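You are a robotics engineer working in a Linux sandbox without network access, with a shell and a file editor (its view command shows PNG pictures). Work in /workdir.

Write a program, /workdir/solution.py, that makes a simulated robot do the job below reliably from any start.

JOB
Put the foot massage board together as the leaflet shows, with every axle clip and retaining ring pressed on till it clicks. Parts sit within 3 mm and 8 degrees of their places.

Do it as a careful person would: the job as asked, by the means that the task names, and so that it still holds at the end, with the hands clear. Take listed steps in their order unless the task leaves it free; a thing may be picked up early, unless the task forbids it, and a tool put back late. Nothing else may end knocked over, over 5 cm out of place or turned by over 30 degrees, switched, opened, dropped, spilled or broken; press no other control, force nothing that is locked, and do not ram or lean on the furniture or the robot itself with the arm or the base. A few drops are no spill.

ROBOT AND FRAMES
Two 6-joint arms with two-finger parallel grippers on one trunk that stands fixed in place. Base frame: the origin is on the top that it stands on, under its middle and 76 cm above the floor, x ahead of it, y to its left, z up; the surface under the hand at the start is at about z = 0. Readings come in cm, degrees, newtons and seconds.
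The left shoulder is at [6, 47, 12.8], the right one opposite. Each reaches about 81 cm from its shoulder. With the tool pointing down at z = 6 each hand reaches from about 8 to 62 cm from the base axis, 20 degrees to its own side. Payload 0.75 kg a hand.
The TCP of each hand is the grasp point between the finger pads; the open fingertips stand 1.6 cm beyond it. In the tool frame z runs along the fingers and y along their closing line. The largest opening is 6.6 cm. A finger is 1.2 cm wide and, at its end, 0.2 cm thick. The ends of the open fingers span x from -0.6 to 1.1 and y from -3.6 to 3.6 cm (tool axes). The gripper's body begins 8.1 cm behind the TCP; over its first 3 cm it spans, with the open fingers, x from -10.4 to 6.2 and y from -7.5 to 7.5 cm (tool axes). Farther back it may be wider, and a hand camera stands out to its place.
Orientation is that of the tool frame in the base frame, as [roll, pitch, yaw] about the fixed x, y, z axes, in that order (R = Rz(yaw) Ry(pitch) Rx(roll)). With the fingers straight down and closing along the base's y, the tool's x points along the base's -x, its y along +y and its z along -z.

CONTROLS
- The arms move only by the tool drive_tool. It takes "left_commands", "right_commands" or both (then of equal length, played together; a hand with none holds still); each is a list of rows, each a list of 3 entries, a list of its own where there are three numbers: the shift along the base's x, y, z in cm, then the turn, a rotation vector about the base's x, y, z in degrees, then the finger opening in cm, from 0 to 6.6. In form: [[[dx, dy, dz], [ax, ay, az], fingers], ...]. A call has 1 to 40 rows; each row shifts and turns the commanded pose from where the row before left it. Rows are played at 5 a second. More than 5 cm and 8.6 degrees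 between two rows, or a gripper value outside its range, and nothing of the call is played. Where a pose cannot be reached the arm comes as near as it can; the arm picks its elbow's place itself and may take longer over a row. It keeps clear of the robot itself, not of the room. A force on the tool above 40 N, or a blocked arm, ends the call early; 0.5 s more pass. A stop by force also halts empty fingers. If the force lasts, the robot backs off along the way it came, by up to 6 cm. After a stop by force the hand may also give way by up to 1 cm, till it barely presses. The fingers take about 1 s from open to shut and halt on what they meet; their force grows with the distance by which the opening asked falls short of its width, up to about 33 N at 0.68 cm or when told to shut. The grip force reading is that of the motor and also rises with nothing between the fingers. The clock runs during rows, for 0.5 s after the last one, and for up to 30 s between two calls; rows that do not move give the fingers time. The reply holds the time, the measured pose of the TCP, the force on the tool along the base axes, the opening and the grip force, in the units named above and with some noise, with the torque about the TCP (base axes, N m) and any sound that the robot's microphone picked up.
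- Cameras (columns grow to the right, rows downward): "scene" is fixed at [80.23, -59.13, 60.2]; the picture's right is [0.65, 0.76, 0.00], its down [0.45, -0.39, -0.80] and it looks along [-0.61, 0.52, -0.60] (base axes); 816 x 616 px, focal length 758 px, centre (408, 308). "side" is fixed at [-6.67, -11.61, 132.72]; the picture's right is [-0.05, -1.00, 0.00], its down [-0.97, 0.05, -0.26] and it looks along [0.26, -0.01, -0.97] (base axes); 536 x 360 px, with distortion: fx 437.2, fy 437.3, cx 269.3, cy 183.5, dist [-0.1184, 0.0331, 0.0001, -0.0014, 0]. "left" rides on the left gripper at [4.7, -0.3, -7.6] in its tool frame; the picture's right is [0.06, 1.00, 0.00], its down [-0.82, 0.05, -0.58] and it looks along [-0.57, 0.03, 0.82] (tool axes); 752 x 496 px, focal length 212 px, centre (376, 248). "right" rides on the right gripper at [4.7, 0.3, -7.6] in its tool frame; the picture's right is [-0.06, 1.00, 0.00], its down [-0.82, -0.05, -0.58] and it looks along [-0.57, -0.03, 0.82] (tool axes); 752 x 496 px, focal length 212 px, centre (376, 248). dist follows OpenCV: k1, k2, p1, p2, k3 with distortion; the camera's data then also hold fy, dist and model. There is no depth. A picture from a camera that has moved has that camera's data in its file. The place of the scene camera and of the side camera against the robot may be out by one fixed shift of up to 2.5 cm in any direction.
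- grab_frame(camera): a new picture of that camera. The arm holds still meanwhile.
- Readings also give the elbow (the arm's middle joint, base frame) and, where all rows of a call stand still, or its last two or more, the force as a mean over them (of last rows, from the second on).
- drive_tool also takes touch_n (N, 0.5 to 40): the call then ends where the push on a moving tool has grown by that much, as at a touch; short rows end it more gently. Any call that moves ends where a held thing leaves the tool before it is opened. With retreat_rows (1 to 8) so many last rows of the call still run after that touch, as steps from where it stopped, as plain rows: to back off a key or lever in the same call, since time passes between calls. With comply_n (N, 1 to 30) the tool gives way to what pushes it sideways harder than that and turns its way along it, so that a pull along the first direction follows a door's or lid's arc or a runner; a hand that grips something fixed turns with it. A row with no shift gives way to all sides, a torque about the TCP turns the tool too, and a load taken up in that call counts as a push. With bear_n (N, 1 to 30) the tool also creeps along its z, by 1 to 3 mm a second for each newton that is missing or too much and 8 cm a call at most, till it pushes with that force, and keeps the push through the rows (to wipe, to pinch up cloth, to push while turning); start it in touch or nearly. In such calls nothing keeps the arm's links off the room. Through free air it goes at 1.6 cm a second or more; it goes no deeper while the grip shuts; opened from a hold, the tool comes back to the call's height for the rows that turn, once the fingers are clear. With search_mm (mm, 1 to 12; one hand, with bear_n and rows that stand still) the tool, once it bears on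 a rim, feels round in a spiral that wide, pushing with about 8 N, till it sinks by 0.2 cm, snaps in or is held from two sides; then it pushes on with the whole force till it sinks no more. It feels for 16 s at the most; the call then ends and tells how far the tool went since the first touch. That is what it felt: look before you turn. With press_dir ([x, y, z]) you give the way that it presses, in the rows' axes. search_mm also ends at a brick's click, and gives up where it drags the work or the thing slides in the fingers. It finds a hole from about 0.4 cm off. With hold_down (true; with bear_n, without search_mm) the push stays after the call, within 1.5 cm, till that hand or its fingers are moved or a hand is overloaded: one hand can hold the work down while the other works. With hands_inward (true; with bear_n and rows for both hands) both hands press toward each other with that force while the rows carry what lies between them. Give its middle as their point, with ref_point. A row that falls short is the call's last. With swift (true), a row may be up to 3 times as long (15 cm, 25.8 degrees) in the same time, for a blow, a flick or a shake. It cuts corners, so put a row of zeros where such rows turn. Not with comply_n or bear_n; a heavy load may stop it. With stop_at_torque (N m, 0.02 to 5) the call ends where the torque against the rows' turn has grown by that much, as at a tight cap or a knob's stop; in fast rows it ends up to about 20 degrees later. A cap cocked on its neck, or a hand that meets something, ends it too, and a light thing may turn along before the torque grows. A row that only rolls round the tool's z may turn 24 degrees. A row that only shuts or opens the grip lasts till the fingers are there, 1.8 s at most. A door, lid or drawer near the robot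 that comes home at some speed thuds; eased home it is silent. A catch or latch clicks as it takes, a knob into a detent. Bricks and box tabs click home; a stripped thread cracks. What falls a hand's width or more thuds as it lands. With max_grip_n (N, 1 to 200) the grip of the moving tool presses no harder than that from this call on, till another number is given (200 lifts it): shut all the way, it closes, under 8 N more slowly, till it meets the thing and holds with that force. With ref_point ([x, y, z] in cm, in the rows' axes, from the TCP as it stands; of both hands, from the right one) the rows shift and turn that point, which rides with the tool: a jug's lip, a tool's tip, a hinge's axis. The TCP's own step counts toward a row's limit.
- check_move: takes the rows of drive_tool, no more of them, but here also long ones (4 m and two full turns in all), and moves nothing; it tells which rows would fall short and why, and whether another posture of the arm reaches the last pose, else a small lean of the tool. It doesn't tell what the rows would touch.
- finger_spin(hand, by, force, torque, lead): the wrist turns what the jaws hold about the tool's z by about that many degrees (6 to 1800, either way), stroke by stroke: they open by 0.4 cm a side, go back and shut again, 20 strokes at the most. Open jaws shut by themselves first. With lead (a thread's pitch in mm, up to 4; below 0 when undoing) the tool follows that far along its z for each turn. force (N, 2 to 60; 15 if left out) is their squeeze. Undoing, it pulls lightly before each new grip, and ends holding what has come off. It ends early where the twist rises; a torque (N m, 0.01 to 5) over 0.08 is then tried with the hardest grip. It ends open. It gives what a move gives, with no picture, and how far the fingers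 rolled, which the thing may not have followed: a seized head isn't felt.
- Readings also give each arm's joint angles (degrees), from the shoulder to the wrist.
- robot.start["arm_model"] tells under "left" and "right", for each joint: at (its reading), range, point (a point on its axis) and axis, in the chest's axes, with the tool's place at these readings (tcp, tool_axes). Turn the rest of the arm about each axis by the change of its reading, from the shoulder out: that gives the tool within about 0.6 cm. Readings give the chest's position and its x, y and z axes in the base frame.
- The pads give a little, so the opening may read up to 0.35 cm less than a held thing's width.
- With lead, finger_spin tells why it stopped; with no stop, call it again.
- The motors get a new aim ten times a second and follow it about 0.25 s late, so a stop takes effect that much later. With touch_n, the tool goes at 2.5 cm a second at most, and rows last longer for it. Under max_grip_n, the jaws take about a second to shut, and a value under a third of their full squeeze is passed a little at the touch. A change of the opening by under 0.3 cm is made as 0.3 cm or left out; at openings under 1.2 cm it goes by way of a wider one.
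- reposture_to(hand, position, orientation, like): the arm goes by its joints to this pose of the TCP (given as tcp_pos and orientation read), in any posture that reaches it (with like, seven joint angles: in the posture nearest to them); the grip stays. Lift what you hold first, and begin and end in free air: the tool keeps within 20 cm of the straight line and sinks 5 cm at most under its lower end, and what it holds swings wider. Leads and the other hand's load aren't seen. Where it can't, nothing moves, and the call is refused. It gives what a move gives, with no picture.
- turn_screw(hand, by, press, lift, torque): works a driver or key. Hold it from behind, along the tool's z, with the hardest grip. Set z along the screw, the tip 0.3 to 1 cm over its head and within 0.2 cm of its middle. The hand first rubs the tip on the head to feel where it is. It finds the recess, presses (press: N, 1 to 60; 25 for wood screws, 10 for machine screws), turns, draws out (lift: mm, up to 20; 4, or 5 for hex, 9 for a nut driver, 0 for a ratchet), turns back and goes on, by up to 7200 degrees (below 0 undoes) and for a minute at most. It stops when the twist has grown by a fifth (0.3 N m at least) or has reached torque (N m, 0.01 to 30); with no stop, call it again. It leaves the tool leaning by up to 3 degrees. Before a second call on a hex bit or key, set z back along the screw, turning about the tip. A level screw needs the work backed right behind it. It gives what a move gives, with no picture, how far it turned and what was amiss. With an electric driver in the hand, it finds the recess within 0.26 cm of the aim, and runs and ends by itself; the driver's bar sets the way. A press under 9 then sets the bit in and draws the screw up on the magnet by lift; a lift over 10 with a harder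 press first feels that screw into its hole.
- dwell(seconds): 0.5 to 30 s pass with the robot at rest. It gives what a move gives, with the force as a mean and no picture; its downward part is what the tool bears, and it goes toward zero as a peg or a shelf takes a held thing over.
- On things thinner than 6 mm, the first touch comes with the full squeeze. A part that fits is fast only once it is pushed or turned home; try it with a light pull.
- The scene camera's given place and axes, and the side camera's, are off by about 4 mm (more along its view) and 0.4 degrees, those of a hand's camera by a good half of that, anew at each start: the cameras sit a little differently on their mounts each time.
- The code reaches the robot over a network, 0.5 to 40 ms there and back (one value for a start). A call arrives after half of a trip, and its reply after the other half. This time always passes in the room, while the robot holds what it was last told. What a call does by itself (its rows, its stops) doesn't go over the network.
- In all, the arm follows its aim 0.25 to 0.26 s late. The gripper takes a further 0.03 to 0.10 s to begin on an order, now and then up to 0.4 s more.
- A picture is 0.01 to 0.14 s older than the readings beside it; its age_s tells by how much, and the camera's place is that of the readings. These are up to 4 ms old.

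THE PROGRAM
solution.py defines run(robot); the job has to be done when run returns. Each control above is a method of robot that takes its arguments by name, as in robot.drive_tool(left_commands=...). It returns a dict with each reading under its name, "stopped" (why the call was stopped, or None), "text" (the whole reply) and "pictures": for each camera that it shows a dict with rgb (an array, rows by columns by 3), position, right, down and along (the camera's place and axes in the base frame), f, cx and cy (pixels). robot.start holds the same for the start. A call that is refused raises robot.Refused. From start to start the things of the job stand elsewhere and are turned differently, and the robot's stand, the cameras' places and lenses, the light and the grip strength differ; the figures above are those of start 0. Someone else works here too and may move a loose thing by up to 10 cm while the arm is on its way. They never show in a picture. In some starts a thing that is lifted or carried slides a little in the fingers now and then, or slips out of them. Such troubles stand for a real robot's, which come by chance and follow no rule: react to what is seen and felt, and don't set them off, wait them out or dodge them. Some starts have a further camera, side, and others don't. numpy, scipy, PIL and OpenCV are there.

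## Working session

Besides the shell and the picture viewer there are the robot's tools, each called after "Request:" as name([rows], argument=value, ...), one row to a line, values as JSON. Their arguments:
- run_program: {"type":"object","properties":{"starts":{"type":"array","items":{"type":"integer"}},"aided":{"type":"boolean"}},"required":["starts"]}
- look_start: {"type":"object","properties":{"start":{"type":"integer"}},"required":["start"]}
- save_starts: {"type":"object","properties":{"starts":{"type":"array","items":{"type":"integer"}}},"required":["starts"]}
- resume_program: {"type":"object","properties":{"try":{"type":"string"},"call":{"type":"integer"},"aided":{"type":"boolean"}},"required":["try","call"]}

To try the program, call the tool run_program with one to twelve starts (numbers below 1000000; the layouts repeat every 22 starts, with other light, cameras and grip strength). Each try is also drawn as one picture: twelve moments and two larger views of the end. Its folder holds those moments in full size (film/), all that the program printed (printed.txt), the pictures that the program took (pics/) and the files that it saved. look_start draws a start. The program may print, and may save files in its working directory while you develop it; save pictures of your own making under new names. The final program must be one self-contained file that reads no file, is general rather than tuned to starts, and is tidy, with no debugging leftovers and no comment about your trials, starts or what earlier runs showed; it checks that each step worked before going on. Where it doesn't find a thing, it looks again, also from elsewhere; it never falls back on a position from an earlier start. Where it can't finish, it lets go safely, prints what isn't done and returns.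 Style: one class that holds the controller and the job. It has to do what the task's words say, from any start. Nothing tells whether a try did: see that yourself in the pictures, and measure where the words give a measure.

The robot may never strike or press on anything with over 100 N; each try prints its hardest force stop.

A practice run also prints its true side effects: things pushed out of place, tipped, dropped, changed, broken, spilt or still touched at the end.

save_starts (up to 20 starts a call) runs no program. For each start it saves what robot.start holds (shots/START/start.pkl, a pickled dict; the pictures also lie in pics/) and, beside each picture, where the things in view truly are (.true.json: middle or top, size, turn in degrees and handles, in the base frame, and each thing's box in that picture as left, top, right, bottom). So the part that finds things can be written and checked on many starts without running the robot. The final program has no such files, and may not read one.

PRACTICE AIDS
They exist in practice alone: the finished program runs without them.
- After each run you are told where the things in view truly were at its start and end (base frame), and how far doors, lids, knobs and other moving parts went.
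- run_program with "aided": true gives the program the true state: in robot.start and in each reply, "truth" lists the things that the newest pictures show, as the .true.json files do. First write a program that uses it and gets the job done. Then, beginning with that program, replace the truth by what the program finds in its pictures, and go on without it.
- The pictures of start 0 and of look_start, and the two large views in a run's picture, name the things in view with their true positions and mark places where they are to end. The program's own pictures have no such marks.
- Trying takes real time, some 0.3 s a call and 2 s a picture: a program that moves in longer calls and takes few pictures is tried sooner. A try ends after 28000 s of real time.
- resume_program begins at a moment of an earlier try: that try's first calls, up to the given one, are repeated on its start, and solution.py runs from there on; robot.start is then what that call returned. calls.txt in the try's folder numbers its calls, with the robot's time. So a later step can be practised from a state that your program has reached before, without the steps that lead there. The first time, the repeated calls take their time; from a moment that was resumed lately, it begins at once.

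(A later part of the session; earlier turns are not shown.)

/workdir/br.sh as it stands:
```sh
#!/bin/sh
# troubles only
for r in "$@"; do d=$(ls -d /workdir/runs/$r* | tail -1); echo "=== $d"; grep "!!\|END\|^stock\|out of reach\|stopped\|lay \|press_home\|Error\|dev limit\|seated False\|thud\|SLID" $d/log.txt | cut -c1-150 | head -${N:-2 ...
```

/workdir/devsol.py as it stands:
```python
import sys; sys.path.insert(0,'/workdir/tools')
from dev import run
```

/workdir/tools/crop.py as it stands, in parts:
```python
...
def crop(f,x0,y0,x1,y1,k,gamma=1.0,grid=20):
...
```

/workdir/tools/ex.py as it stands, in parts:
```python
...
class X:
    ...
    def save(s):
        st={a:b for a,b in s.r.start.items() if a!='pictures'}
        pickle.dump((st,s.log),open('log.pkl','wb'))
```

```bash
cd /workdir && cat tools/dev.py; ls runs/027_start1001; cat runs/027_start1001/printed.txt; grep -c snap runs/027_start*/calls.txt; head -5 runs/027_start1001/calls.txt
```

```text
"""instrumentation for practice runs"""
LIMIT=14
DROPS=0
import sys, pickle, time, numpy as np, copy, builtins, os, traceback
import core
from core import *
np.set_printoptions(suppress=True,linewidth=200,precision=2)
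def log(*a):
    with open('log.txt','a') as f: builtins.print(*a,file=f)
KIND={k.name:k for k in KINDS}
IDS={id(k):k.name for k in KINDS}; IDS.update({id(q):(k.name,i) for k in KINDS for i,q in enumerate(k.seats)})
class Spy:
    def __init__(s,r,n=0): s.r=r; s.start=r.start; s.Refused=r.Refused; s.n=n; s.truth=r.start.get('truth'); s.last=r.start; s.pic=None; s.time=0
    def __getattr__(s,name):
        f=getattr(s.r,name)
        def call(**k):
            out=f(**k); s.n+=1
            if name=='grab_frame': s.truth=out.get('truth'); s.pic=out['pictures'][k['camera']]
            else: s.last=out; s.time=out.get('time',s.time)
            lines=[l for l in out['text'].split('\n') if not l.startswith(('time','left_','right_','chest','left joints','right joints','truth','stops so far'))]
            if name=='drive_tool':
                a='left' if 'left_commands' in k else 'right'; R=k[a+'_commands']
                with open('trace.txt','a') as t: builtins.print(s.n,a[0],'rows',len(R),'sum',np.sum([r[0] for r in R],0),np.sum([r[1] for r in R],0),'%.1f'%R[-1][2],'pos',out[a+'_tcp_pos'],'F',out[a+'_contact_force'],'q',out[a+'_joint angles'],'gap',out[a+'_finger_gap'],file=t)
            if name=='grab_frame': lines=[l for l in lines if 'heard' in l]
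            if lines: log('   [call %d]'%s.n,' | '.join(lines)[:300])
            return out
        return call
def true_pose(t): return pose(t['centre'],t['yaw']*DEG*Z)
_fit=core.fit
FITS=[]
def spyfit(views,layers,*a,**k):
    f=_fit(views,layers,*a,**k); FITS.append(f); del FITS[:-20]; return f
core.fit=spyfit
def fs(f): return '%.2f n%d'%(f.score,f.edges)+(' %s %s'%(f.change[:3],f.change[3:]/DEG) if f.edges else '')
class Dev(Assembly):
    def __init__(s,robot):
        super().__init__(Spy(robot)); s.views=[]; s.tag=None
    def photograph(s,arm):
        v=super().photograph(arm); v.k=len(s.views); v.truth=s.robot.truth
        s.views.append(dict(n=s.robot.n,arm=arm.name,joints=v.joints,gap=arm.gap,truth=s.robot.truth,camera=v.camera,errors=arm.errors.copy(),tool=s.tool(arm),f=v.f,held=arm.held and (arm.held.kind.name,arm.held.grip.copy()),
            board=s.board if s.boards else None,mounted=[(k.name,[q is n for q in k.seats].index(True)) for k,n in s.mounted],loose=[(p.kind.name,p.pose) for p in s.loose],tag=s.tag))
        return v
    def rel(s,kind,seat):
        T=s.robot.truth or []
        b=[t for t in T if t['name']=='massage board']; c=[t for t in T if t['name']==kind.name]
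        if not b or not c: return ''
        B=pose((*b[0]['centre'][:2],0),b[0]['yaw']*DEG*Z); t=min(c,key=lambda t:norm((B@seat)[:3,3]-t['centre']))
        return 'TRUE %s yaw %.0f tilt %s'%(apply(inv(B),np.array(t['centre']))[0]-seat[:3,3],(t['yaw']-b[0]['yaw']+90)%180-90,t['tilt'])
    def err(s,tool,board,held):
        T=s.robot.truth or []; kind=held.kind
        b=[t for t in T if t['name']=='massage board']; c=[t for t in T if t['name']==kind.name]
        if not b or not c: return ''
        B=pose((*b[0]['centre'][:2],0),b[0]['yaw']*DEG*Z); E=inv(board)@tool; est=(E@held.grip)[:3,3]
        d=min((apply(inv(B),np.array(t['centre']))[0]-est for t in c),key=norm)
        return ' ERR %s %s'%(kind.colour,E[:3,:3].T@d)
    def see_board(s,v,search=False):
        m=s.misfit; n=len(s.boards); r=super().see_board(v,search)
        if (not r and s.tag not in('sweep','pick')) or len(s.boards)!=n or s.misfit-m>9 or False: log('  v%d board'%v.k,r,fs(FITS[-1])[:10],'epochs',len(s.boards),'dmisfit %.1f'%(s.misfit-m),s.boards[-1]*(1,1,1/DEG) if len(s.boards)!=n else '')
        return r
    def find_mount(s,a,V): super().find_mount(a,V); log('mount',a.name,fs(FITS[-1]))
    def sweep(s,a,x): s.tag='sweep'; return super().sweep(a,x)
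    def study_board(s,a): s.tag='study'; r=super().study_board(a); log('errors',a.name,a.errors[:6]/DEG,a.errors[6:9],a.errors[9:]/DEG); return r
    def take_stock(s,V):
        super().take_stock(V); log('stock',len(s.loose),'missing',sum(map(s.missing,KINDS)),'call',s.robot.n,'sightings',len(s.sightings),'epochs',len(s.boards))
        for p in s.loose: log('    %.2f'%p.score,p.kind.name,p.pose[:3,3],'up',p.pose[2,:3])
        s.grounds=getattr(s,'grounds',[])+[s.ground.astype(np.float16)]
    def see_held(s,v):
        k=v.arm.held.kind
        try: super().see_held(v)
        finally: log('  v%d held'%v.k,fs(FITS[-2])+' far %.2f'%FITS[-1].score+(' SLID '+fs(FITS[-1]) if FITS[-1].score>FITS[-2].score+.14 else '') if k.colour!='steel' else '','gap',v.arm.gap,(s.rel(k,s.seat)+s.err(v.tool,v.board,v.arm.held)) if s.tag=='insert' else '')
        if s.tag=='insert': s.lastboard=v.board
    def see_seated(s,v,k,seat): r=super().see_seated(v,k,seat); log('  v%d seated'%v.k,r,fs(FITS[-1]) if k.colour!='steel' else 'glint %d'%(signs(v,'glint')[paint(v,k.looks,getattr(v,'board',s.board)@seat)>0]>0).sum(),s.rel(k,seat)); return r
    def pick(s,p):
        s.tag='pick'; log(' pick',p.arm.name,p.part.pose[:3,3],'cost %.2f lean %.0f w%.1f'%(p.cost,np.arccos(-p.tool[2,2].clip(-1,1))/DEG,p.part.kind.widths[p.grasp]),'call',s.robot.n); super().pick(p)
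    def lay_down(s,a,p): P=p.place; s.tag='lay'; log(' lay',P[:3,3],'up',P[2,:3],'call',s.robot.n); super().lay_down(a,p)
    def insert(s,a,seat):
        s.tag='insert'; s.seat=seat; T=s.board@seat@inv(a.held.grip); log(' insert',a.name,'lean %.0f'%(np.arccos(-T[2,2].clip(-1,1))/DEG),'call',s.robot.n); super().insert(a,seat); s.tag='done'
    def set_aside(s,a): s.tag='aside'; log(' !! set_aside call',s.robot.n); super().set_aside(a)
    def press_home(s,k,seat): s.tag='home'; log(' press_home call',s.robot.n); super().press_home(k,seat)
    def settle(s,arm,goal,w):
        n=s.robot.n; e0=between(s.tool(arm),goal)[:3]; super().settle(arm,goal,w); e=between(s.tool(arm),goal)
        if s.robot.n-n>7: log('  settle',s.robot.n-n,e0,e[:3],e[3:]/DEG)
    def nudge(s,arm,goal,onward=(0,0,0)):
        super().nudge(arm,goal,onward); s.trace.append(np.r_[(s.tool(arm)-moved(goal,onward))[:3,3],arm.force[2]])
    trace=[]
    def lower(s,arm,goal,way=Z):
        s.trace=[]; r=super().lower(arm,goal,way); t=np.array(s.trace).reshape(-1,4); log('  lower left %.2f'%r,'side',np.round(norm(t[:,:2],axis=1)*10,1),'push',np.round(t[:,3]).astype(int)); return r
    def command(s,arm,aims,rest):
        super().command(arm,aims,rest)
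        if getattr(s,'pressing',None) is not None: s.pressing.append(np.r_[s.tool(arm)[:3,3],s.robot.last[arm.name+'_contact_force']])
    def press(s,arm,h):
        if s.robot.truth and arm.held and arm.held.kind.colour=='red' and not s.clicked:
            s.robot.grab_frame(camera=arm.name); s.views.append(dict(s.views[-1],tag='extra')); log('  bottom',s.rel(arm.held.kind,s.seat),s.err(s.tool(arm),s.lastboard,arm.held))
        s.pressing=[]; P=s.tool(arm)[:3,3]
        try: super().press(arm,h)
        finally:
            t=np.array(s.pressing).reshape(-1,6); s.pressing=None
            if len(t): log('  press',np.round(t[:,5]).astype(int),'moved',t[-2:,:3][0]-P,'F',t[-2:,3:][0])
    def drive(s,arm,path,rest=1):
        if DROPS and arm.held and len(path)>9 and s.tag in('insert','lay'):
            if not hasattr(s,'dice'):
                s.dice=np.random.default_rng(int(os.getcwd().split('start')[-1])); s.when=set(s.dice.choice(14,DROPS,replace=False).tolist())
            if len(s.mounted) in s.when:
                s.when.discard(len(s.mounted)); k=int(s.dice.integers(1,len(path)-1)); super().drive(arm,path[:k],0)
                arm.opening=min(6.6,arm.gap+.6); Assembly.command(s,arm,[],3); arm.opening=0; log(' !! TEST DROP',arm.held.kind.name,s.tool(arm)[:3,3],'call',s.robot.n); path=path[k:]
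        super().drive(arm,path,rest)
    def recover(s):
        log(' !! SETBACK',str(sys.exc_info()[1])[:90] if sys.exc_info()[0] is InterruptedError else 'Error '+traceback.format_exc(),'call',s.robot.n); s.total=getattr(s,'total',0)+1
        if s.total>LIMIT: raise SystemError('dev limit')
        super().recover()
    def persist(s,step,*a):
        if a:
            k=a[0]; n=sum(q is k for q,_ in s.mounted); log('##',k.name,n,'t=%.0f'%s.robot.time); s.checkpoint('%d_%d'%([q is k for q in KINDS].index(True),n))
        return super().persist(step,*a)
    def go_on(s):
        steps=[(k,q) for k in KINDS for q in k.seats]; reason=None
        for k,q in steps[len(s.mounted):]:
            reason=reason or s.persist(s.advance,k,q)
            if not reason: s.mounted.append((k,q))
        s.persist(s.withdraw); log('reason',reason)
    def dump(s):
        pickle.dump(dict(views=s.views,arms={a.name:dict(shoulder=a.shoulder,mount=a.mount,errors=a.errors,wood=a.wood) for a in s.arms},boards=s.boards,sightings=s.sightings,grounds=getattr(s,'grounds',[])),open('dev.pkl','wb'))
    def checkpoint(s,name):
        class P(pickle.Pickler):
            def persistent_id(p,o): return IDS.get(id(o))
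        import gzip
        with gzip.open(f'ck_{name}.pkl','wb',1) as f: P(f).dump((s.robot.n,{k:v for k,v in vars(s).items() if k not in('robot','views','grounds')}))
        log('   ck',name,'call',s.robot.n)
    @classmethod
    def resume(c,robot,path):
        import gzip
        class U(pickle.Unpickler):
            def persistent_load(u,n): return KIND[n] if isinstance(n,str) else KIND[n[0]].seats[n[1]]
        n,state=U(gzip.open(path,'rb')).load(); s=c.__new__(c); vars(s).update(state); s.robot=Spy(robot or Record(start={},Refused=None),n); s.views=[]; return s
def run(robot):
    d=Dev(robot)
    try: d.run()
    except SystemError: log('dev limit')
    except Exception: log(traceback.format_exc()); raise
    finally: d.dump(); log('END calls',d.robot.n,'mounted',len(d.mounted),'cpu %.0f'%time.process_time())
calls.txt
film
film.png
pics
printed.txt
solution.py
Not done (the axle clip has slid in the fingers): axle clip, large steel ball, large steel ball, small steel ball, small steel ball, large retaining ring, large retaining ring, small retaining ring, small retaining ring
runs/027_start1000/calls.txt:0
runs/027_start1001/calls.txt:0
runs/027_start1002/calls.txt:0
runs/027_start1003/calls.txt:0
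runs/027_start1004/calls.txt:0
runs/027_start1005/calls.txt:0
runs/027_start1006/calls.txt:0
runs/027_start1007/calls.txt:0
runs/027_start1008/calls.txt:0
runs/027_start1009/calls.txt:0
runs/027_start1010/calls.txt:0
runs/027_start1011/calls.txt:0
1 2.0 s drive_tool
2 6.9 s drive_tool
3 7.0 s grab_frame
4 9.1 s drive_tool
5 9.1 s grab_frame
```

```bash
cd /workdir && cp devsol.py solution.py && wc -l runs/027_start*/calls.txt; tail -3 runs/027_start1001/calls.txt; grep -v "drive_tool$\|grab_frame$" runs/027_start1006/calls.txt | head; ls runs/027_start1006/film runs/027_start1006/pics | head -30; cat src/b_shapes.py
```

```text
   715 runs/027_start1000/calls.txt
   325 runs/027_start1001/calls.txt
   523 runs/027_start1002/calls.txt
   572 runs/027_start1003/calls.txt
   641 runs/027_start1004/calls.txt
   516 runs/027_start1005/calls.txt
   584 runs/027_start1006/calls.txt
   560 runs/027_start1007/calls.txt
   566 runs/027_start1008/calls.txt
   581 runs/027_start1009/calls.txt
   480 runs/027_start1010/calls.txt
   549 runs/027_start1011/calls.txt
  6612 total
323 568.2 s drive_tool
324 570.5 s drive_tool
325 574.9 s drive_tool
runs/027_start1006/film:
00_0s.png
01_32s.png
02_80s.png
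03_113s.png
04_157s.png
05_196s.png
06_274s.png
07_338s.png
08_417s.png
09_523s.png
10_714s.png
11_806s.png

runs/027_start1006/pics:
000_left.json
000_left.png
000_right.json
000_right.png
000_scene.json
000_scene.png
000_side.json
000_side.png
004_left.json
004_left.png
006_left.json
006_left.png
008_left.json
008_left.png
011_left.json
# ---------------------------------------------------------------- the hand

WIDEST = 6.6
FINGERTIP = taper((1.55, -.21, .775, 0, .17), (-2, -.81, 1.5, 0, 1.675))
FINGER = [taper((1.6, -.25, .8, 0, .25), (-4.5, -1.5, 2., 0, 2.7)),
          taper((-4.3, -1.5, 2., 0, 2.7), (-5.1, -2.5, 2.9, 0, 2.7), (-8, -2.5, 2.9, 0, 2.7))]
BODY = [box((0, 0, -9.6), (6, 15.8, 3.8)), box((-6.7, 0, -11.5), (8.4, 6, 3.6)),
        box((4.6, 0, -8.6), (4.2, 2.2, 3.2)), box((0, 0, -16), (7, 8, 10))]
POLE = [solid(lathe([(r, 0), (r, top)])) for r, top in ((5.7, 5), (4.8, 30))]
PEDESTAL = [solid(lathe([(9.8, 0), (9.8, 19)]))]
PAD_X, PAD_GIVE, FINGER_END = .15, .04, 1.55
GRIP_ROOM = .9
PRESS_LEANS = (0, 10, -10, 20, -20, 30, -30)


def fingers(sections, gap):
    return [solid((corners + gap / 2 * Y) * (1, side, 1)) for corners in sections
            for side in (1, -1)]


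def hand_points(*gaps):
    """Points all over the hand, densest at the fingertips, for testing its clearance."""
    def lattice(corners, *shares):
        corners = corners.reshape(2, 2, 2, 3)
        weights = [np.c_[1 - share, share] for share in shares]
        return np.einsum("ai,bj,ck,ijkl->abcl", *weights, corners).reshape(-1, 3)

    def even(count):
        return np.linspace(0, 1, count)

    finger = np.vstack([lattice(FINGER[0], even(7) ** 1.7, even(3), even(2)),
                        lattice(FINGER[1][4:], even(2), even(3), even(2))])
    finger = np.vstack([finger + gap / 2 * Y for gap in gaps])
    body = [lattice(corners, *(even(int(size / 3) + 2) for size in np.ptp(corners, axis=0)))
            for corners in BODY]
    return np.vstack([finger, finger * (1, -1, 1), *body])


# ---------------------------------------------------------------- the board and its parts

PLATE_TOP = 2.
RIBBED_X, FLUTED_X, FORK_Y = -10., -3.5, 5.4
LARGE_CUPS, SMALL_CUPS = ((3.6, 3.7), (10.2, -3.7)), ((3.6, -3.7), (10.2, 3.7))


def fork(x, y):
    prongs = [box((x + side * .7725, y, 3.315), (.625, 1.39, 2.63)) for side in (1, -1)]
    return [solid(corners) for corners in prongs + [box((x, y, 2.845), (2.17, 1.39, 1.69))]]


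def cup(centre, radius, step):
    rims = [lathe([(radius - .695, z)], centre) for z in (PLATE_TOP, step + .56)]
    return [solid(lathe([(r, PLATE_TOP), (r, z)], centre), *rims)
            for r, z in ((radius, step), (radius - .39, step + .56))]


FITTINGS = sum([fork(x, y) for x in (RIBBED_X, FLUTED_X) for y in (FORK_Y, -FORK_Y)]
               + [cup(centre, 2.55, 2.92) for centre in LARGE_CUPS]
               + [cup(centre, 2.15, 2.52) for centre in SMALL_CUPS], [])
PLATE = [solid(np.vstack([lathe([(1.97, .19), (1.97, 1.89)], (x, y), 24)
                          for x in (11.975, -11.975) for y in (5.775, -5.775)]))]
BOARD = [("dark", FITTINGS), ("grey", PLATE)]


def turns(axis, degrees):
    return np.array([pose(turn=angle * DEG * axis) for angle in degrees])


def combined(first, second):
    return (first[:, None] @ second).reshape(-1, 4, 4)


def grasps(leans, depth, closing=X):
    """Tool poses in a part's frame: jaws along closing, leant about that line."""
    start = pose(turn=np.cross(Y, closing) * np.pi / 2) @ DOWN
    return start @ turns(Y, leans) @ pose((-PAD_X, 0, -depth))


def roller(name, colour, x):
    body = placed([solid(lathe([(1.85, -4.5), (1.85, 4.5)]))], pose(turn=np.pi / 2 * X))
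    axle = [solid(box((0, 0, 0), (.7, 12, .7)))]
    return Record(name=name, colour=colour, solids=body + axle, looks=body, core=3.5, radius=5.4,
                  seats=[pose((x, 0, 4.1))], entry=2.7, slant=0., drop=0., clicks=False,
                  twins=combined(turns(Z, (0, 180)), turns(Y, range(0, 360, 10))),
                  grasps=grasps((0, 15, -15), .6), widths=[3.7] * 3,
                  rests=[pose(1.85 * Z)], yaws=[range(0, 180, 10)], tips=1.)


def ball(name, radius, cups):
    def mirrored_room(eye):
        normals = lathe([(1, 0)]) + eye / norm(eye)
        return [solid(radius * normals / norm(normals, axis=1, keepdims=True))]

    sphere = lathe([(radius * np.cos(a), radius * np.sin(a)) for a in np.linspace(-1.5, 1.5, 9)], sides=16)
    leans = combined(turns(X, range(-45, 50, 15)), turns(Y, (0, 12, -12)))
    return Record(name=name, colour="steel", solids=[solid(sphere)], looks=mirrored_room,
                  core=.7 * radius, radius=radius,
                  seats=[pose((*centre, PLATE_TOP + radius)) for centre in cups], entry=1.2,
                  slant=0., drop=.6, clicks=False, twins=combined(turns(Z, range(0, 360, 15)), leans),
                  grasps=grasps((0,), .8), widths=[2 * radius],
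                  rests=[pose(radius * Z)], yaws=[(0,)], tips=0.)


def ring(name, colour, radius, height, hole, cups, step):
    top, leans = height / 2, range(0, 360, 10)
    body = [solid(lathe([(radius, -top), (radius, top - .3), (radius - .3, top)]),
                  lathe([(hole, top)]), lathe([(hole, top - .4)]), lathe([(radius - .35, -top)]))]
    return Record(name=name, colour=colour, solids=body, looks=body, core=radius, radius=radius,
                  seats=[pose((*centre, step + top)) for centre in cups], entry=.9, slant=0.,
                  drop=0., clicks=True, press_gap=2 * hole + .25,
                  presses=pose(top * Z) @ grasps(PRESS_LEANS, FINGER_END),
                  twins=turns(Z, range(0, 360, 15)), grasps=grasps(leans, 1.95 - top),
                  widths=[2 * radius] * len(leans),
                  rests=[pose(top * Z), pose(radius * Z, np.pi / 2 * X), pose(top * Z, np.pi * X)],
                  yaws=[(0,), range(0, 360, 15), (0,)], tips=10.)


def clip():
    legs = [box((side * 1.335, 0, 0), (.43, 1.4, 1.66)) for side in (1, -1)]
    body = [solid(corners) for corners in legs + [box((0, 0, .63), (3.1, 1.4, .4))]]
    leans, half = range(0, 360, 10), range(0, 180, 15)
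    return Record(name="axle clip", colour="red", solids=body, looks=body, core=1.4, radius=1.9,
                  seats=[pose((x, y, 4.37)) for x in (RIBBED_X, FLUTED_X) for y in (FORK_Y, -FORK_Y)],
                  entry=1.4, slant=.24, drop=0., clicks=True, press_gap=0., twins=turns(Z, (0, 180)),
                  presses=combined(pose(.83 * Z) @ turns(X, PRESS_LEANS),
                                   grasps(PRESS_LEANS, FINGER_END, Y)),
                  grasps=np.concatenate([grasps(leans[:1], 1.05), grasps(leans[1:], 1.25),
                                         grasps(leans, 1.25, Y)]),
                  widths=[3.1] * len(leans) + [1.4] * len(leans),
                  rests=[pose(.83 * Z), pose(.7 * Z, np.pi / 2 * X), pose(.83 * Z, np.pi * X),
                         pose(1.55 * Z, np.pi / 2 * Y)],
                  yaws=[half, range(0, 360, 15), half, range(0, 360, 15)], tips=1.)


# The kinds of parts, in the leaflet's order.
#   solids, looks      its bodies, and what shows of it in a picture
#   core, radius       how wide the patch of its colour is, at least and at most
#   seats              the places on the board that take one
#   entry, slant       how far above its seat it is lined up, and how far outwards for each cm
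#   drop               how far above its seat it is let go
#   twins              the turns that leave it alike
#   grasps, widths     tool poses in its frame, and how wide it is between the jaws in each
#   presses, press_gap tool poses and opening for pressing it home with the fingertips
#   rests, yaws, tips  the ways it can lie, and by how many degrees it may lie aslant
KINDS = [roller("ribbed roller", "blue", RIBBED_X), roller("fluted roller", "dark", FLUTED_X),
         clip(), ball("large steel ball", 1.8, LARGE_CUPS), ball("small steel ball", 1.4, SMALL_CUPS),
         ring("large retaining ring", "orange", 2.57, 1.9, 1.7, LARGE_CUPS, 2.92),
         ring("small retaining ring", "green", 2.17, 1.7, 1.33, SMALL_CUPS, 2.52)]

# Colours are judged on logarithms, counted from the table's. A test takes red minus green, blue
# minus green and green, and gives margins that must all be positive. Across an edge the tone,
# a weighted sum of red, green and blue, drops by at least the contrast.
COLOURS = dict(
    dark=Record(test=lambda r, b, g: [-g - .55, b - r - .05], tone=(-.33, -.34, -.33), contrast=.4),
    grey=Record(test=lambda r, b, g: [b - r - .25], tone=(-1, 0, 1), contrast=.12),
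    steel=Record(test=lambda r, b, g: [b - r - .14, r + .4, .25 - r], tone=(-1, 0, 1), contrast=.12),
    red=Record(test=lambda r, b, g: [r - .38, b + .12], tone=(1, -1, 0), contrast=.25),
    orange=Record(test=lambda r, b, g: [r - .28, -b - .1], tone=(1, 0, -1), contrast=.25),
    green=Record(test=lambda r, b, g: [-r - .3, .1 - b], tone=(-1, 1, 0), contrast=.25),
    blue=Record(test=lambda r, b, g: [b - r - .7], tone=(-1, 0, 1), contrast=.25),
    glint=Record(test=lambda r, b, g: [g - .3, b - r - .14]),
    wood=Record(test=lambda r, b, g: [.11 - b + r, .22 - abs(r), g + 1.2]),
    tray=Record(test=lambda r, b, g: [r - b - .09]))

EDGE_NOISE = .6                                   # pixels
REGRASP = 4.                                      # what laying a part down adds to a plan's cost
ATTEMPTS = 10                                     # for each part
SWEEPS = (31, 24, 38)                             # x of the lines along which the table is viewed
TOUCH, PUSH_IN_GRIP, PUSH_WITH_TIPS = 14, 28, 36  # newtons, as read
TRAY_TOP = .9
CLUTTER_TOP, LEAFLET_SLOPE = 17, 66 * DEG
ROBOT_FRONT, WORK_FRONT = 20., 41.                # x between which clutter is seen from all sides
MAP_CORNER, MAP_EXTENT = np.array([-8., -76.]), np.array([80, 152])
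```

Request:
run_program(starts=[1001,1006,1007], aided=true)

```text
start 1001: the program ran to its end; ended at 716 s after 501 calls; force stops 0; side effects: none; picture: runs/028_start1001/film.png
truly, at the start (base frame, cm): massage board middle [30.7, -13.8, 2.4], turned -89.0 degrees; ribbed roller middle [31.8, 9.2, 2.8], turned -88.0 degrees; fluted roller middle [31.5, 17.2, 2.8], turned -88.0 degrees; large steel ball middle [21.0, -32.8, 2.7], turned -90.0 degrees; large steel ball middle [21.0, -45.2, 2.7], turned -90.0 degrees; small steel ball middle [21.0, -39.0, 2.3], turned -90.0 degrees; small steel ball middle [28.5, -39.0, 2.3], turned -90.0 degrees; axle clip middle [20.9, 19.3, 1.8], turned 2.0 degrees; axle clip middle [21.1, 14.9, 1.8], turned 2.0 degrees; axle clip middle [18.8, 10.9, 1.6], turned -93.0 degrees; axle clip middle [21.4, 6.1, 1.8], turned 2.0 degrees; large retaining ring middle [28.5, -33.4, 1.8], turned -90.0 degrees; large retaining ring middle [37.6, -45.5, 1.8], turned -24.0 degrees; small retaining ring middle [38.9, -38.1, 1.7], turned 175.0 degrees; small retaining ring middle [27.7, -45.0, 1.7], turned -90.0 degrees; table box left latch middle [28.7, -52.7, 11.9], turned to 148.0 degrees (shut 0.0, open 150.0)
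truly, at the end (base frame, cm): massage board middle [30.7, -13.7, 2.4], turned -89.0 degrees; ribbed roller middle [30.5, -3.8, 4.1], turned -89.0 degrees; fluted roller middle [30.6, -10.3, 4.1], turned -89.0 degrees; large steel ball middle [34.4, -17.3, 3.8], turned -90.0 degrees; large steel ball middle [27.1, -24.0, 3.8], turned -85.0 degrees; small steel ball middle [34.5, -23.8, 3.4], turned -60.0 degrees; small steel ball middle [27.0, -17.4, 3.4], turned -74.0 degrees; axle clip middle [25.1, -3.8, 4.4], turned 91.0 degrees; axle clip middle [36.0, -10.2, 4.4], turned 91.0 degrees; axle clip middle [25.2, -10.3, 4.4], turned 90.0 degrees; axle clip middle [35.9, -3.7, 4.4], turned -89.0 degrees; large retaining ring middle [34.4, -17.3, 3.9], turned -43.0 degrees; large retaining ring middle [27.1, -24.0, 3.9], turned -8.0 degrees; small retaining ring middle [27.0, -17.4, 3.5], turned 129.0 degrees; small retaining ring middle [34.5, -23.9, 3.5], turned -93.0 degrees; table box left latch middle [28.7, -52.7, 11.9], turned to 148.0 degrees (shut 0.0, open 150.0)
truly, parts that move: table box left latch turns from 0 (shut) to 150 (open) degrees: 148 at the start, 148 to 148 on the way, 148 at the end

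start 1006: the program ran to its end; ended at 752 s after 543 calls; force stops 1, the hardest at 40 N; side effects: none; picture: runs/028_start1006/film.png
truly, at the start (base frame, cm): massage board middle [29.9, -5.7, 2.4], turned -4.0 degrees; ribbed roller middle [36.7, 20.2, 2.8], turned -80.0 degrees; fluted roller middle [35.3, 28.1, 2.8], turned -80.0 degrees; large steel ball middle [25.5, -22.8, 2.7], turned -90.0 degrees; large steel ball middle [25.6, -35.2, 2.7], turned -90.0 degrees; small steel ball middle [25.5, -29.0, 2.3], turned -90.0 degrees; small steel ball middle [33.0, -29.0, 2.3], turned -90.0 degrees; axle clip middle [24.5, 28.7, 1.8], turned 10.0 degrees; axle clip middle [24.5, 25.0, 1.6], turned -85.0 degrees; axle clip middle [26.1, 20.0, 1.8], turned 10.0 degrees; axle clip middle [26.9, 15.7, 1.8], turned 10.0 degrees; large retaining ring middle [33.0, -23.4, 1.8], turned -90.0 degrees; large retaining ring middle [40.1, -34.5, 1.8], turned -90.0 degrees; small retaining ring middle [42.5, -26.8, 1.7], turned -148.0 degrees; small retaining ring middle [32.3, -35.0, 1.7], turned -90.0 degrees; table box left latch middle [33.7, -42.7, 11.9], turned to 148.0 degrees (shut 0.0, open 150.0)
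truly, at the end (base frame, cm): massage board middle [29.9, -5.6, 2.4], turned -4.0 degrees; ribbed roller middle [19.9, -4.7, 4.1], turned 176.0 degrees; fluted roller middle [26.4, -5.4, 4.1], turned 176.0 degrees; large steel ball middle [33.8, -2.2, 3.8], turned -95.0 degrees; large steel ball middle [39.7, -10.1, 3.8], turned -109.0 degrees; small steel ball middle [33.2, -9.6, 3.4], turned -79.0 degrees; small steel ball middle [40.4, -2.7, 3.4], turned -109.0 degrees; axle clip middle [20.3, 0.5, 4.4], turned -4.0 degrees; axle clip middle [26.0, -10.8, 4.4], turned -5.0 degrees; axle clip middle [19.5, -10.3, 4.4], turned 176.0 degrees; axle clip middle [26.8, 0.0, 4.4], turned -4.0 degrees; large retaining ring middle [33.8, -2.2, 3.9], turned -65.0 degrees; large retaining ring middle [39.8, -10.1, 3.9], turned -151.0 degrees; small retaining ring middle [33.2, -9.6, 3.5], turned -111.0 degrees; small retaining ring middle [40.3, -2.7, 3.5], turned 158.0 degrees; table box left latch middle [33.7, -42.7, 11.9], turned to 148.0 degrees (shut 0.0, open 150.0)
truly, parts that move: table box left latch turns from 0 (shut) to 150 (open) degrees: 148 at the start, 148 to 148 on the way, 148 at the end

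start 1007: the program ran to its end; ended at 852 s after 580 calls; force stops 0; side effects: none; picture: runs/028_start1007/film.png
truly, at the start (base frame, cm): massage board middle [27.5, -9.0, 2.4], turned 159.0 degrees; ribbed roller middle [35.9, 12.6, 2.8], turned -91.0 degrees; fluted roller middle [36.0, 20.6, 2.8], turned -91.0 degrees; large steel ball middle [26.0, -27.8, 2.7], turned -90.0 degrees; large steel ball middle [26.0, -40.2, 2.7], turned -90.0 degrees; small steel ball middle [26.0, -34.0, 2.3], turned -90.0 degrees; small steel ball middle [33.5, -34.0, 2.3], turned -90.0 degrees; axle clip middle [25.5, 23.2, 1.8], turned -1.0 degrees; axle clip middle [26.0, 18.0, 1.6], turned 115.0 degrees; axle clip middle [25.4, 14.4, 1.8], turned -1.0 degrees; axle clip middle [25.3, 10.0, 1.8], turned -1.0 degrees; large retaining ring middle [33.5, -28.4, 1.8], turned -90.0 degrees; large retaining ring middle [40.5, -39.6, 1.8], turned -90.0 degrees; small retaining ring middle [41.5, -31.5, 1.7], turned 51.0 degrees; small retaining ring middle [32.7, -40.0, 1.7], turned -90.0 degrees; tee shirt middle [53.6, 41.0, 2.2], its own corners (two of the hem, then the upper outer ends) [[79.1, 29.6, 0.3], [79.1, 45.8, 0.9], [44.6, 50.5, 3.5], [43.5, 30.3, 4.6]], the middle of its top edge [31.5, 41.4, 0.8], 34% lying open
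truly, at the end (base frame, cm): massage board middle [27.4, -8.9, 2.4], turned 160.0 degrees; ribbed roller middle [36.8, -12.3, 4.1], turned 160.0 degrees; fluted roller middle [30.8, -10.0, 4.1], turned 160.0 degrees; large steel ball middle [22.9, -11.1, 3.8], turned -77.0 degrees; large steel ball middle [19.1, -2.0, 3.8], turned -91.0 degrees; small steel ball middle [25.4, -4.2, 3.4], turned -65.0 degrees; small steel ball middle [16.6, -8.9, 3.4], turned -50.0 degrees; axle clip middle [28.9, -15.2, 4.4], turned -20.0 degrees; axle clip middle [32.6, -5.0, 4.4], turned -20.0 degrees; axle clip middle [38.7, -7.3, 4.4], turned -20.0 degrees; axle clip middle [35.0, -17.4, 4.4], turned -20.0 degrees; large retaining ring middle [22.8, -11.1, 3.9], turned 9.0 degrees; large retaining ring middle [19.1, -1.9, 3.9], turned -62.0 degrees; small retaining ring middle [25.3, -4.2, 3.5], turned 118.0 degrees; small retaining ring middle [16.6, -8.9, 3.5], turned 153.0 degrees; table box left latch middle [33.7, -47.7, 11.9], turned to 148.0 degrees (shut 0.0, open 150.0)
truly, parts that move: table box left latch turns from 0 (shut) to 150 (open) degrees: 148 at the start, 148 to 148 on the way, 148 at the end
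```

```bash
cd /workdir && ./br.sh 028_start1001 028_start1006 028_start1007; ls runs/027_start1001/pics/*.png | xargs -n1 basename | tr '\n' ' '; cat runs/027_start1001/pics/$(ls runs/027_start1001/pics | grep json | tail -1)
```

```text
=== /workdir/runs/028_start1001
stock 14 missing 0 call 64 sightings 30 epochs 1
END calls 501 mounted 14 cpu 29
=== /workdir/runs/028_start1006
stock 14 missing 0 call 64 sightings 30 epochs 1
   [call 211] heard: snap | stopped in row 2 (left hand): the force on the tool passed its limit at 40 N (the readings are from after the stop); the c
 !! SETBACK stopped in row 2 (left hand): the force on the tool passed its limit at 40 N (the readings call 211
 lay [ 15.   -25.     0.83] up [0. 0. 1.] call 256
END calls 543 mounted 14 cpu 27
=== /workdir/runs/028_start1007
stock 14 missing 0 call 64 sightings 30 epochs 1
 lay [17.    7.    1.85] up [0. 0. 1.] call 78
 !! SETBACK the axle clip is not where it was call 158
stock 12 missing 0 call 198 sightings 56 epochs 1
 lay [17.    7.    0.83] up [0. 0. 1.] call 279
END calls 580 mounted 14 cpu 44
000_left.png 000_right.png 000_scene.png 000_side.png 004_left.png 006_left.png 008_left.png 011_left.png 013_left.png 015_left.png 018_left.png 020_left.png 022_left.png 026_right.png 029_right.png 031_right.png 033_right.png 036_right.png 038_right.png 040_right.png 043_right.png 045_right.png 050_left.png 052_left.png 055_left.png 057_left.png 060_left.png 062_left.png 066_right.png 069_right.png 072_right.png 074_right.png 077_right.png 079_right.png 085_left.png 096_left.png 098_left.png 101_left.png 115_left.png 118_left.png 129_left.png 132_left.png 137_left.png 157_left.png 162_right.png 173_right.png 176_right.png 178_right.png 197_left.png 208_left.png 210_left.png 216_left.png 235_right.png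 245_right.png 247_right.png 251_right.png 270_left.png 281_left.png 284_left.png 290_left.png 295_left.png 301_left.png 313_left.png 324_left.png 327_left.png 332_left.png 336_left.png 340_left.png 345_left.png 349_left.png {"position": [14.38, 8.61, 14.69], "right": [0.4209, 0.9053, 0.0575], "down": [0.9056, -0.4229, 0.0307], "along": [0.0522, 0.0391, -0.9978], "f": 212.4, "cx": 376.0, "cy": 248.0, "age_s": 0.114}
```

View /workdir/runs/027_start1001/film.png

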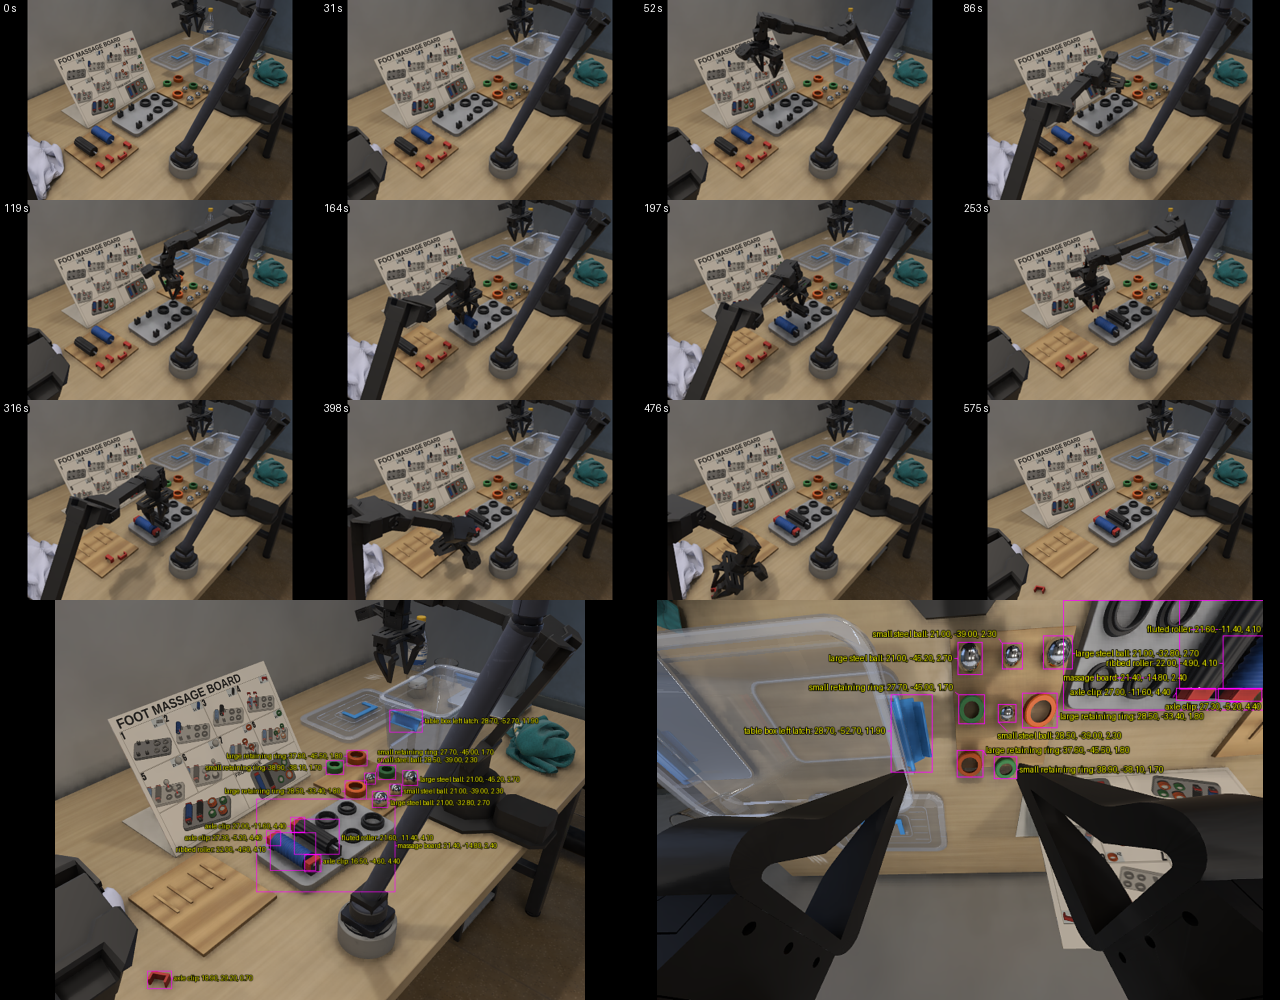

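```bash
cd /workdir && python3 -c "
from PIL import Image, ImageDraw
ns=[270,281,284,290,295,301,313,324,327,332,336,340,345,349]
W=Image.new('RGB',(400*4,300*4))
for i,n in enumerate(ns):
    im=Image.open('runs/027_start1001/pics/%03d_left.png'%n).crop((276,150,476,300)).resize((400,300),Image.LANCZOS); ImageDraw.Draw(im).text((4,4),str(n),fill='yellow'); W.paste(im,(i%4*400,i//4*300))
W.save('view/a.png')"; for n in 270 281 284 290 295 301 313 324 327 332 336 340 345 349; do cut -c1-130 runs/027_start1001/pics/${n}_left.json; echo; done; sed -n 255,325p runs/027_start1001/calls.txt | tr '\n' ';' | sed 's/ s drive_tool/d/g; s/ s grab_frame/G/g'
```

```text
{"position": [16.81, 11.25, 16.0], "right": [0.0084, -0.9994, 0.0335], "down": [-0.9951, -0.0118, -0.0988], "along": [0.099, -0.03

{"position": [16.94, 11.64, 16.27], "right": [0.0257, -0.9991, 0.0338], "down": [-0.9955, -0.0287, -0.0896], "along": [0.0905, -0.

{"position": [5.5, -10.18, 19.94], "right": [-0.0107, 0.9993, -0.0359], "down": [0.0757, 0.0367, 0.9964], "along": [0.9971, 0.008,

{"position": [11.99, 24.67, 15.25], "right": [0.979, -0.1656, 0.1195], "down": [-0.1703, -0.9849, 0.0314], "along": [0.1125, -0.05

{"position": [5.63, -10.16, 18.79], "right": [-0.0002, 0.9993, -0.0374], "down": [0.0793, 0.0373, 0.9961], "along": [0.9968, -0.00

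{"position": [18.59, 30.18, 14.09], "right": [0.8986, -0.4387, -0.0014], "down": [-0.4386, -0.8985, 0.0176], "along": [-0.0089, -0

{"position": [17.8, 29.44, 15.68], "right": [0.8926, -0.4483, 0.0488], "down": [-0.4425, -0.8915, -0.0966], "along": [0.0868, 0.06

{"position": [17.86, 29.8, 15.63], "right": [0.8924, -0.4492, 0.0424], "down": [-0.4457, -0.8924, -0.0708], "along": [0.0697, 0.04

{"position": [5.76, -10.11, 18.25], "right": [-0.0021, 0.9997, -0.0228], "down": [0.0907, 0.0229, 0.9956], "along": [0.9959, 0.0, 

{"position": [14.28, 8.67, 14.91], "right": [0.169, 0.9834, 0.0649], "down": [0.9845, -0.1717, 0.0372], "along": [0.0478, 0.0575, 

{"position": [5.64, -10.11, 18.66], "right": [0.0114, 0.9993, -0.0357], "down": [0.0906, 0.0345, 0.9953], "along": [0.9958, -0.014

{"position": [14.39, 9.28, 14.68], "right": [-0.3331, 0.941, 0.06], "down": [0.9426, 0.3307, 0.0456], "along": [0.0231, 0.0717, -0

{"position": [5.55, -10.09, 18.91], "right": [0.0172, 0.9991, -0.0386], "down": [0.0903, 0.0369, 0.9953], "along": [0.9958, -0.020

{"position": [14.38, 8.61, 14.69], "right": [0.4209, 0.9053, 0.0575], "down": [0.9056, -0.4229, 0.0307], "along": [0.0522, 0.0391,

255 425.6G;256 427.1d;257 429.1d;258 438.7d;259 439.4d;260 439.5G;261 441.1d;262 442.2d;263 451.9d;264 453.6d;265 453.7G;266 455.0d;267 455.9d;268 456.9d;269 457.8d;270 458.7d;271 459.6d;272 461.4d;273 463.3d;274 465.7d;275 468.0d;276 469.7d;277 469.8G;278 471.1d;279 472.1d;280 473.0d;281 473.9d;282 474.8d;283 475.8d;284 476.7d;285 478.6d;286 480.7d;287 480.8G;288 490.6d;289 491.7d;290 491.7G;291 493.3d;292 494.3d;293 503.4d;294 503.5G;295 505.0d;296 506.7d;297 514.8d;298 514.8G;299 516.4d;300 517.3d;301 526.4d;302 526.5G;303 528.0d;304 530.0d;305 538.1d;306 538.1G;307 539.7d;308 540.6d;309 549.9d;310 550.0G;311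 551.5d;312 553.2d;313 556.7d;314 557.6d;315 558.5d;316 559.4d;317 560.4d;318 561.3d;319 562.2d;320 563.1d;321 564.1d;322 566.2d;323 568.2d;324 570.5d;325 574.9d;
```

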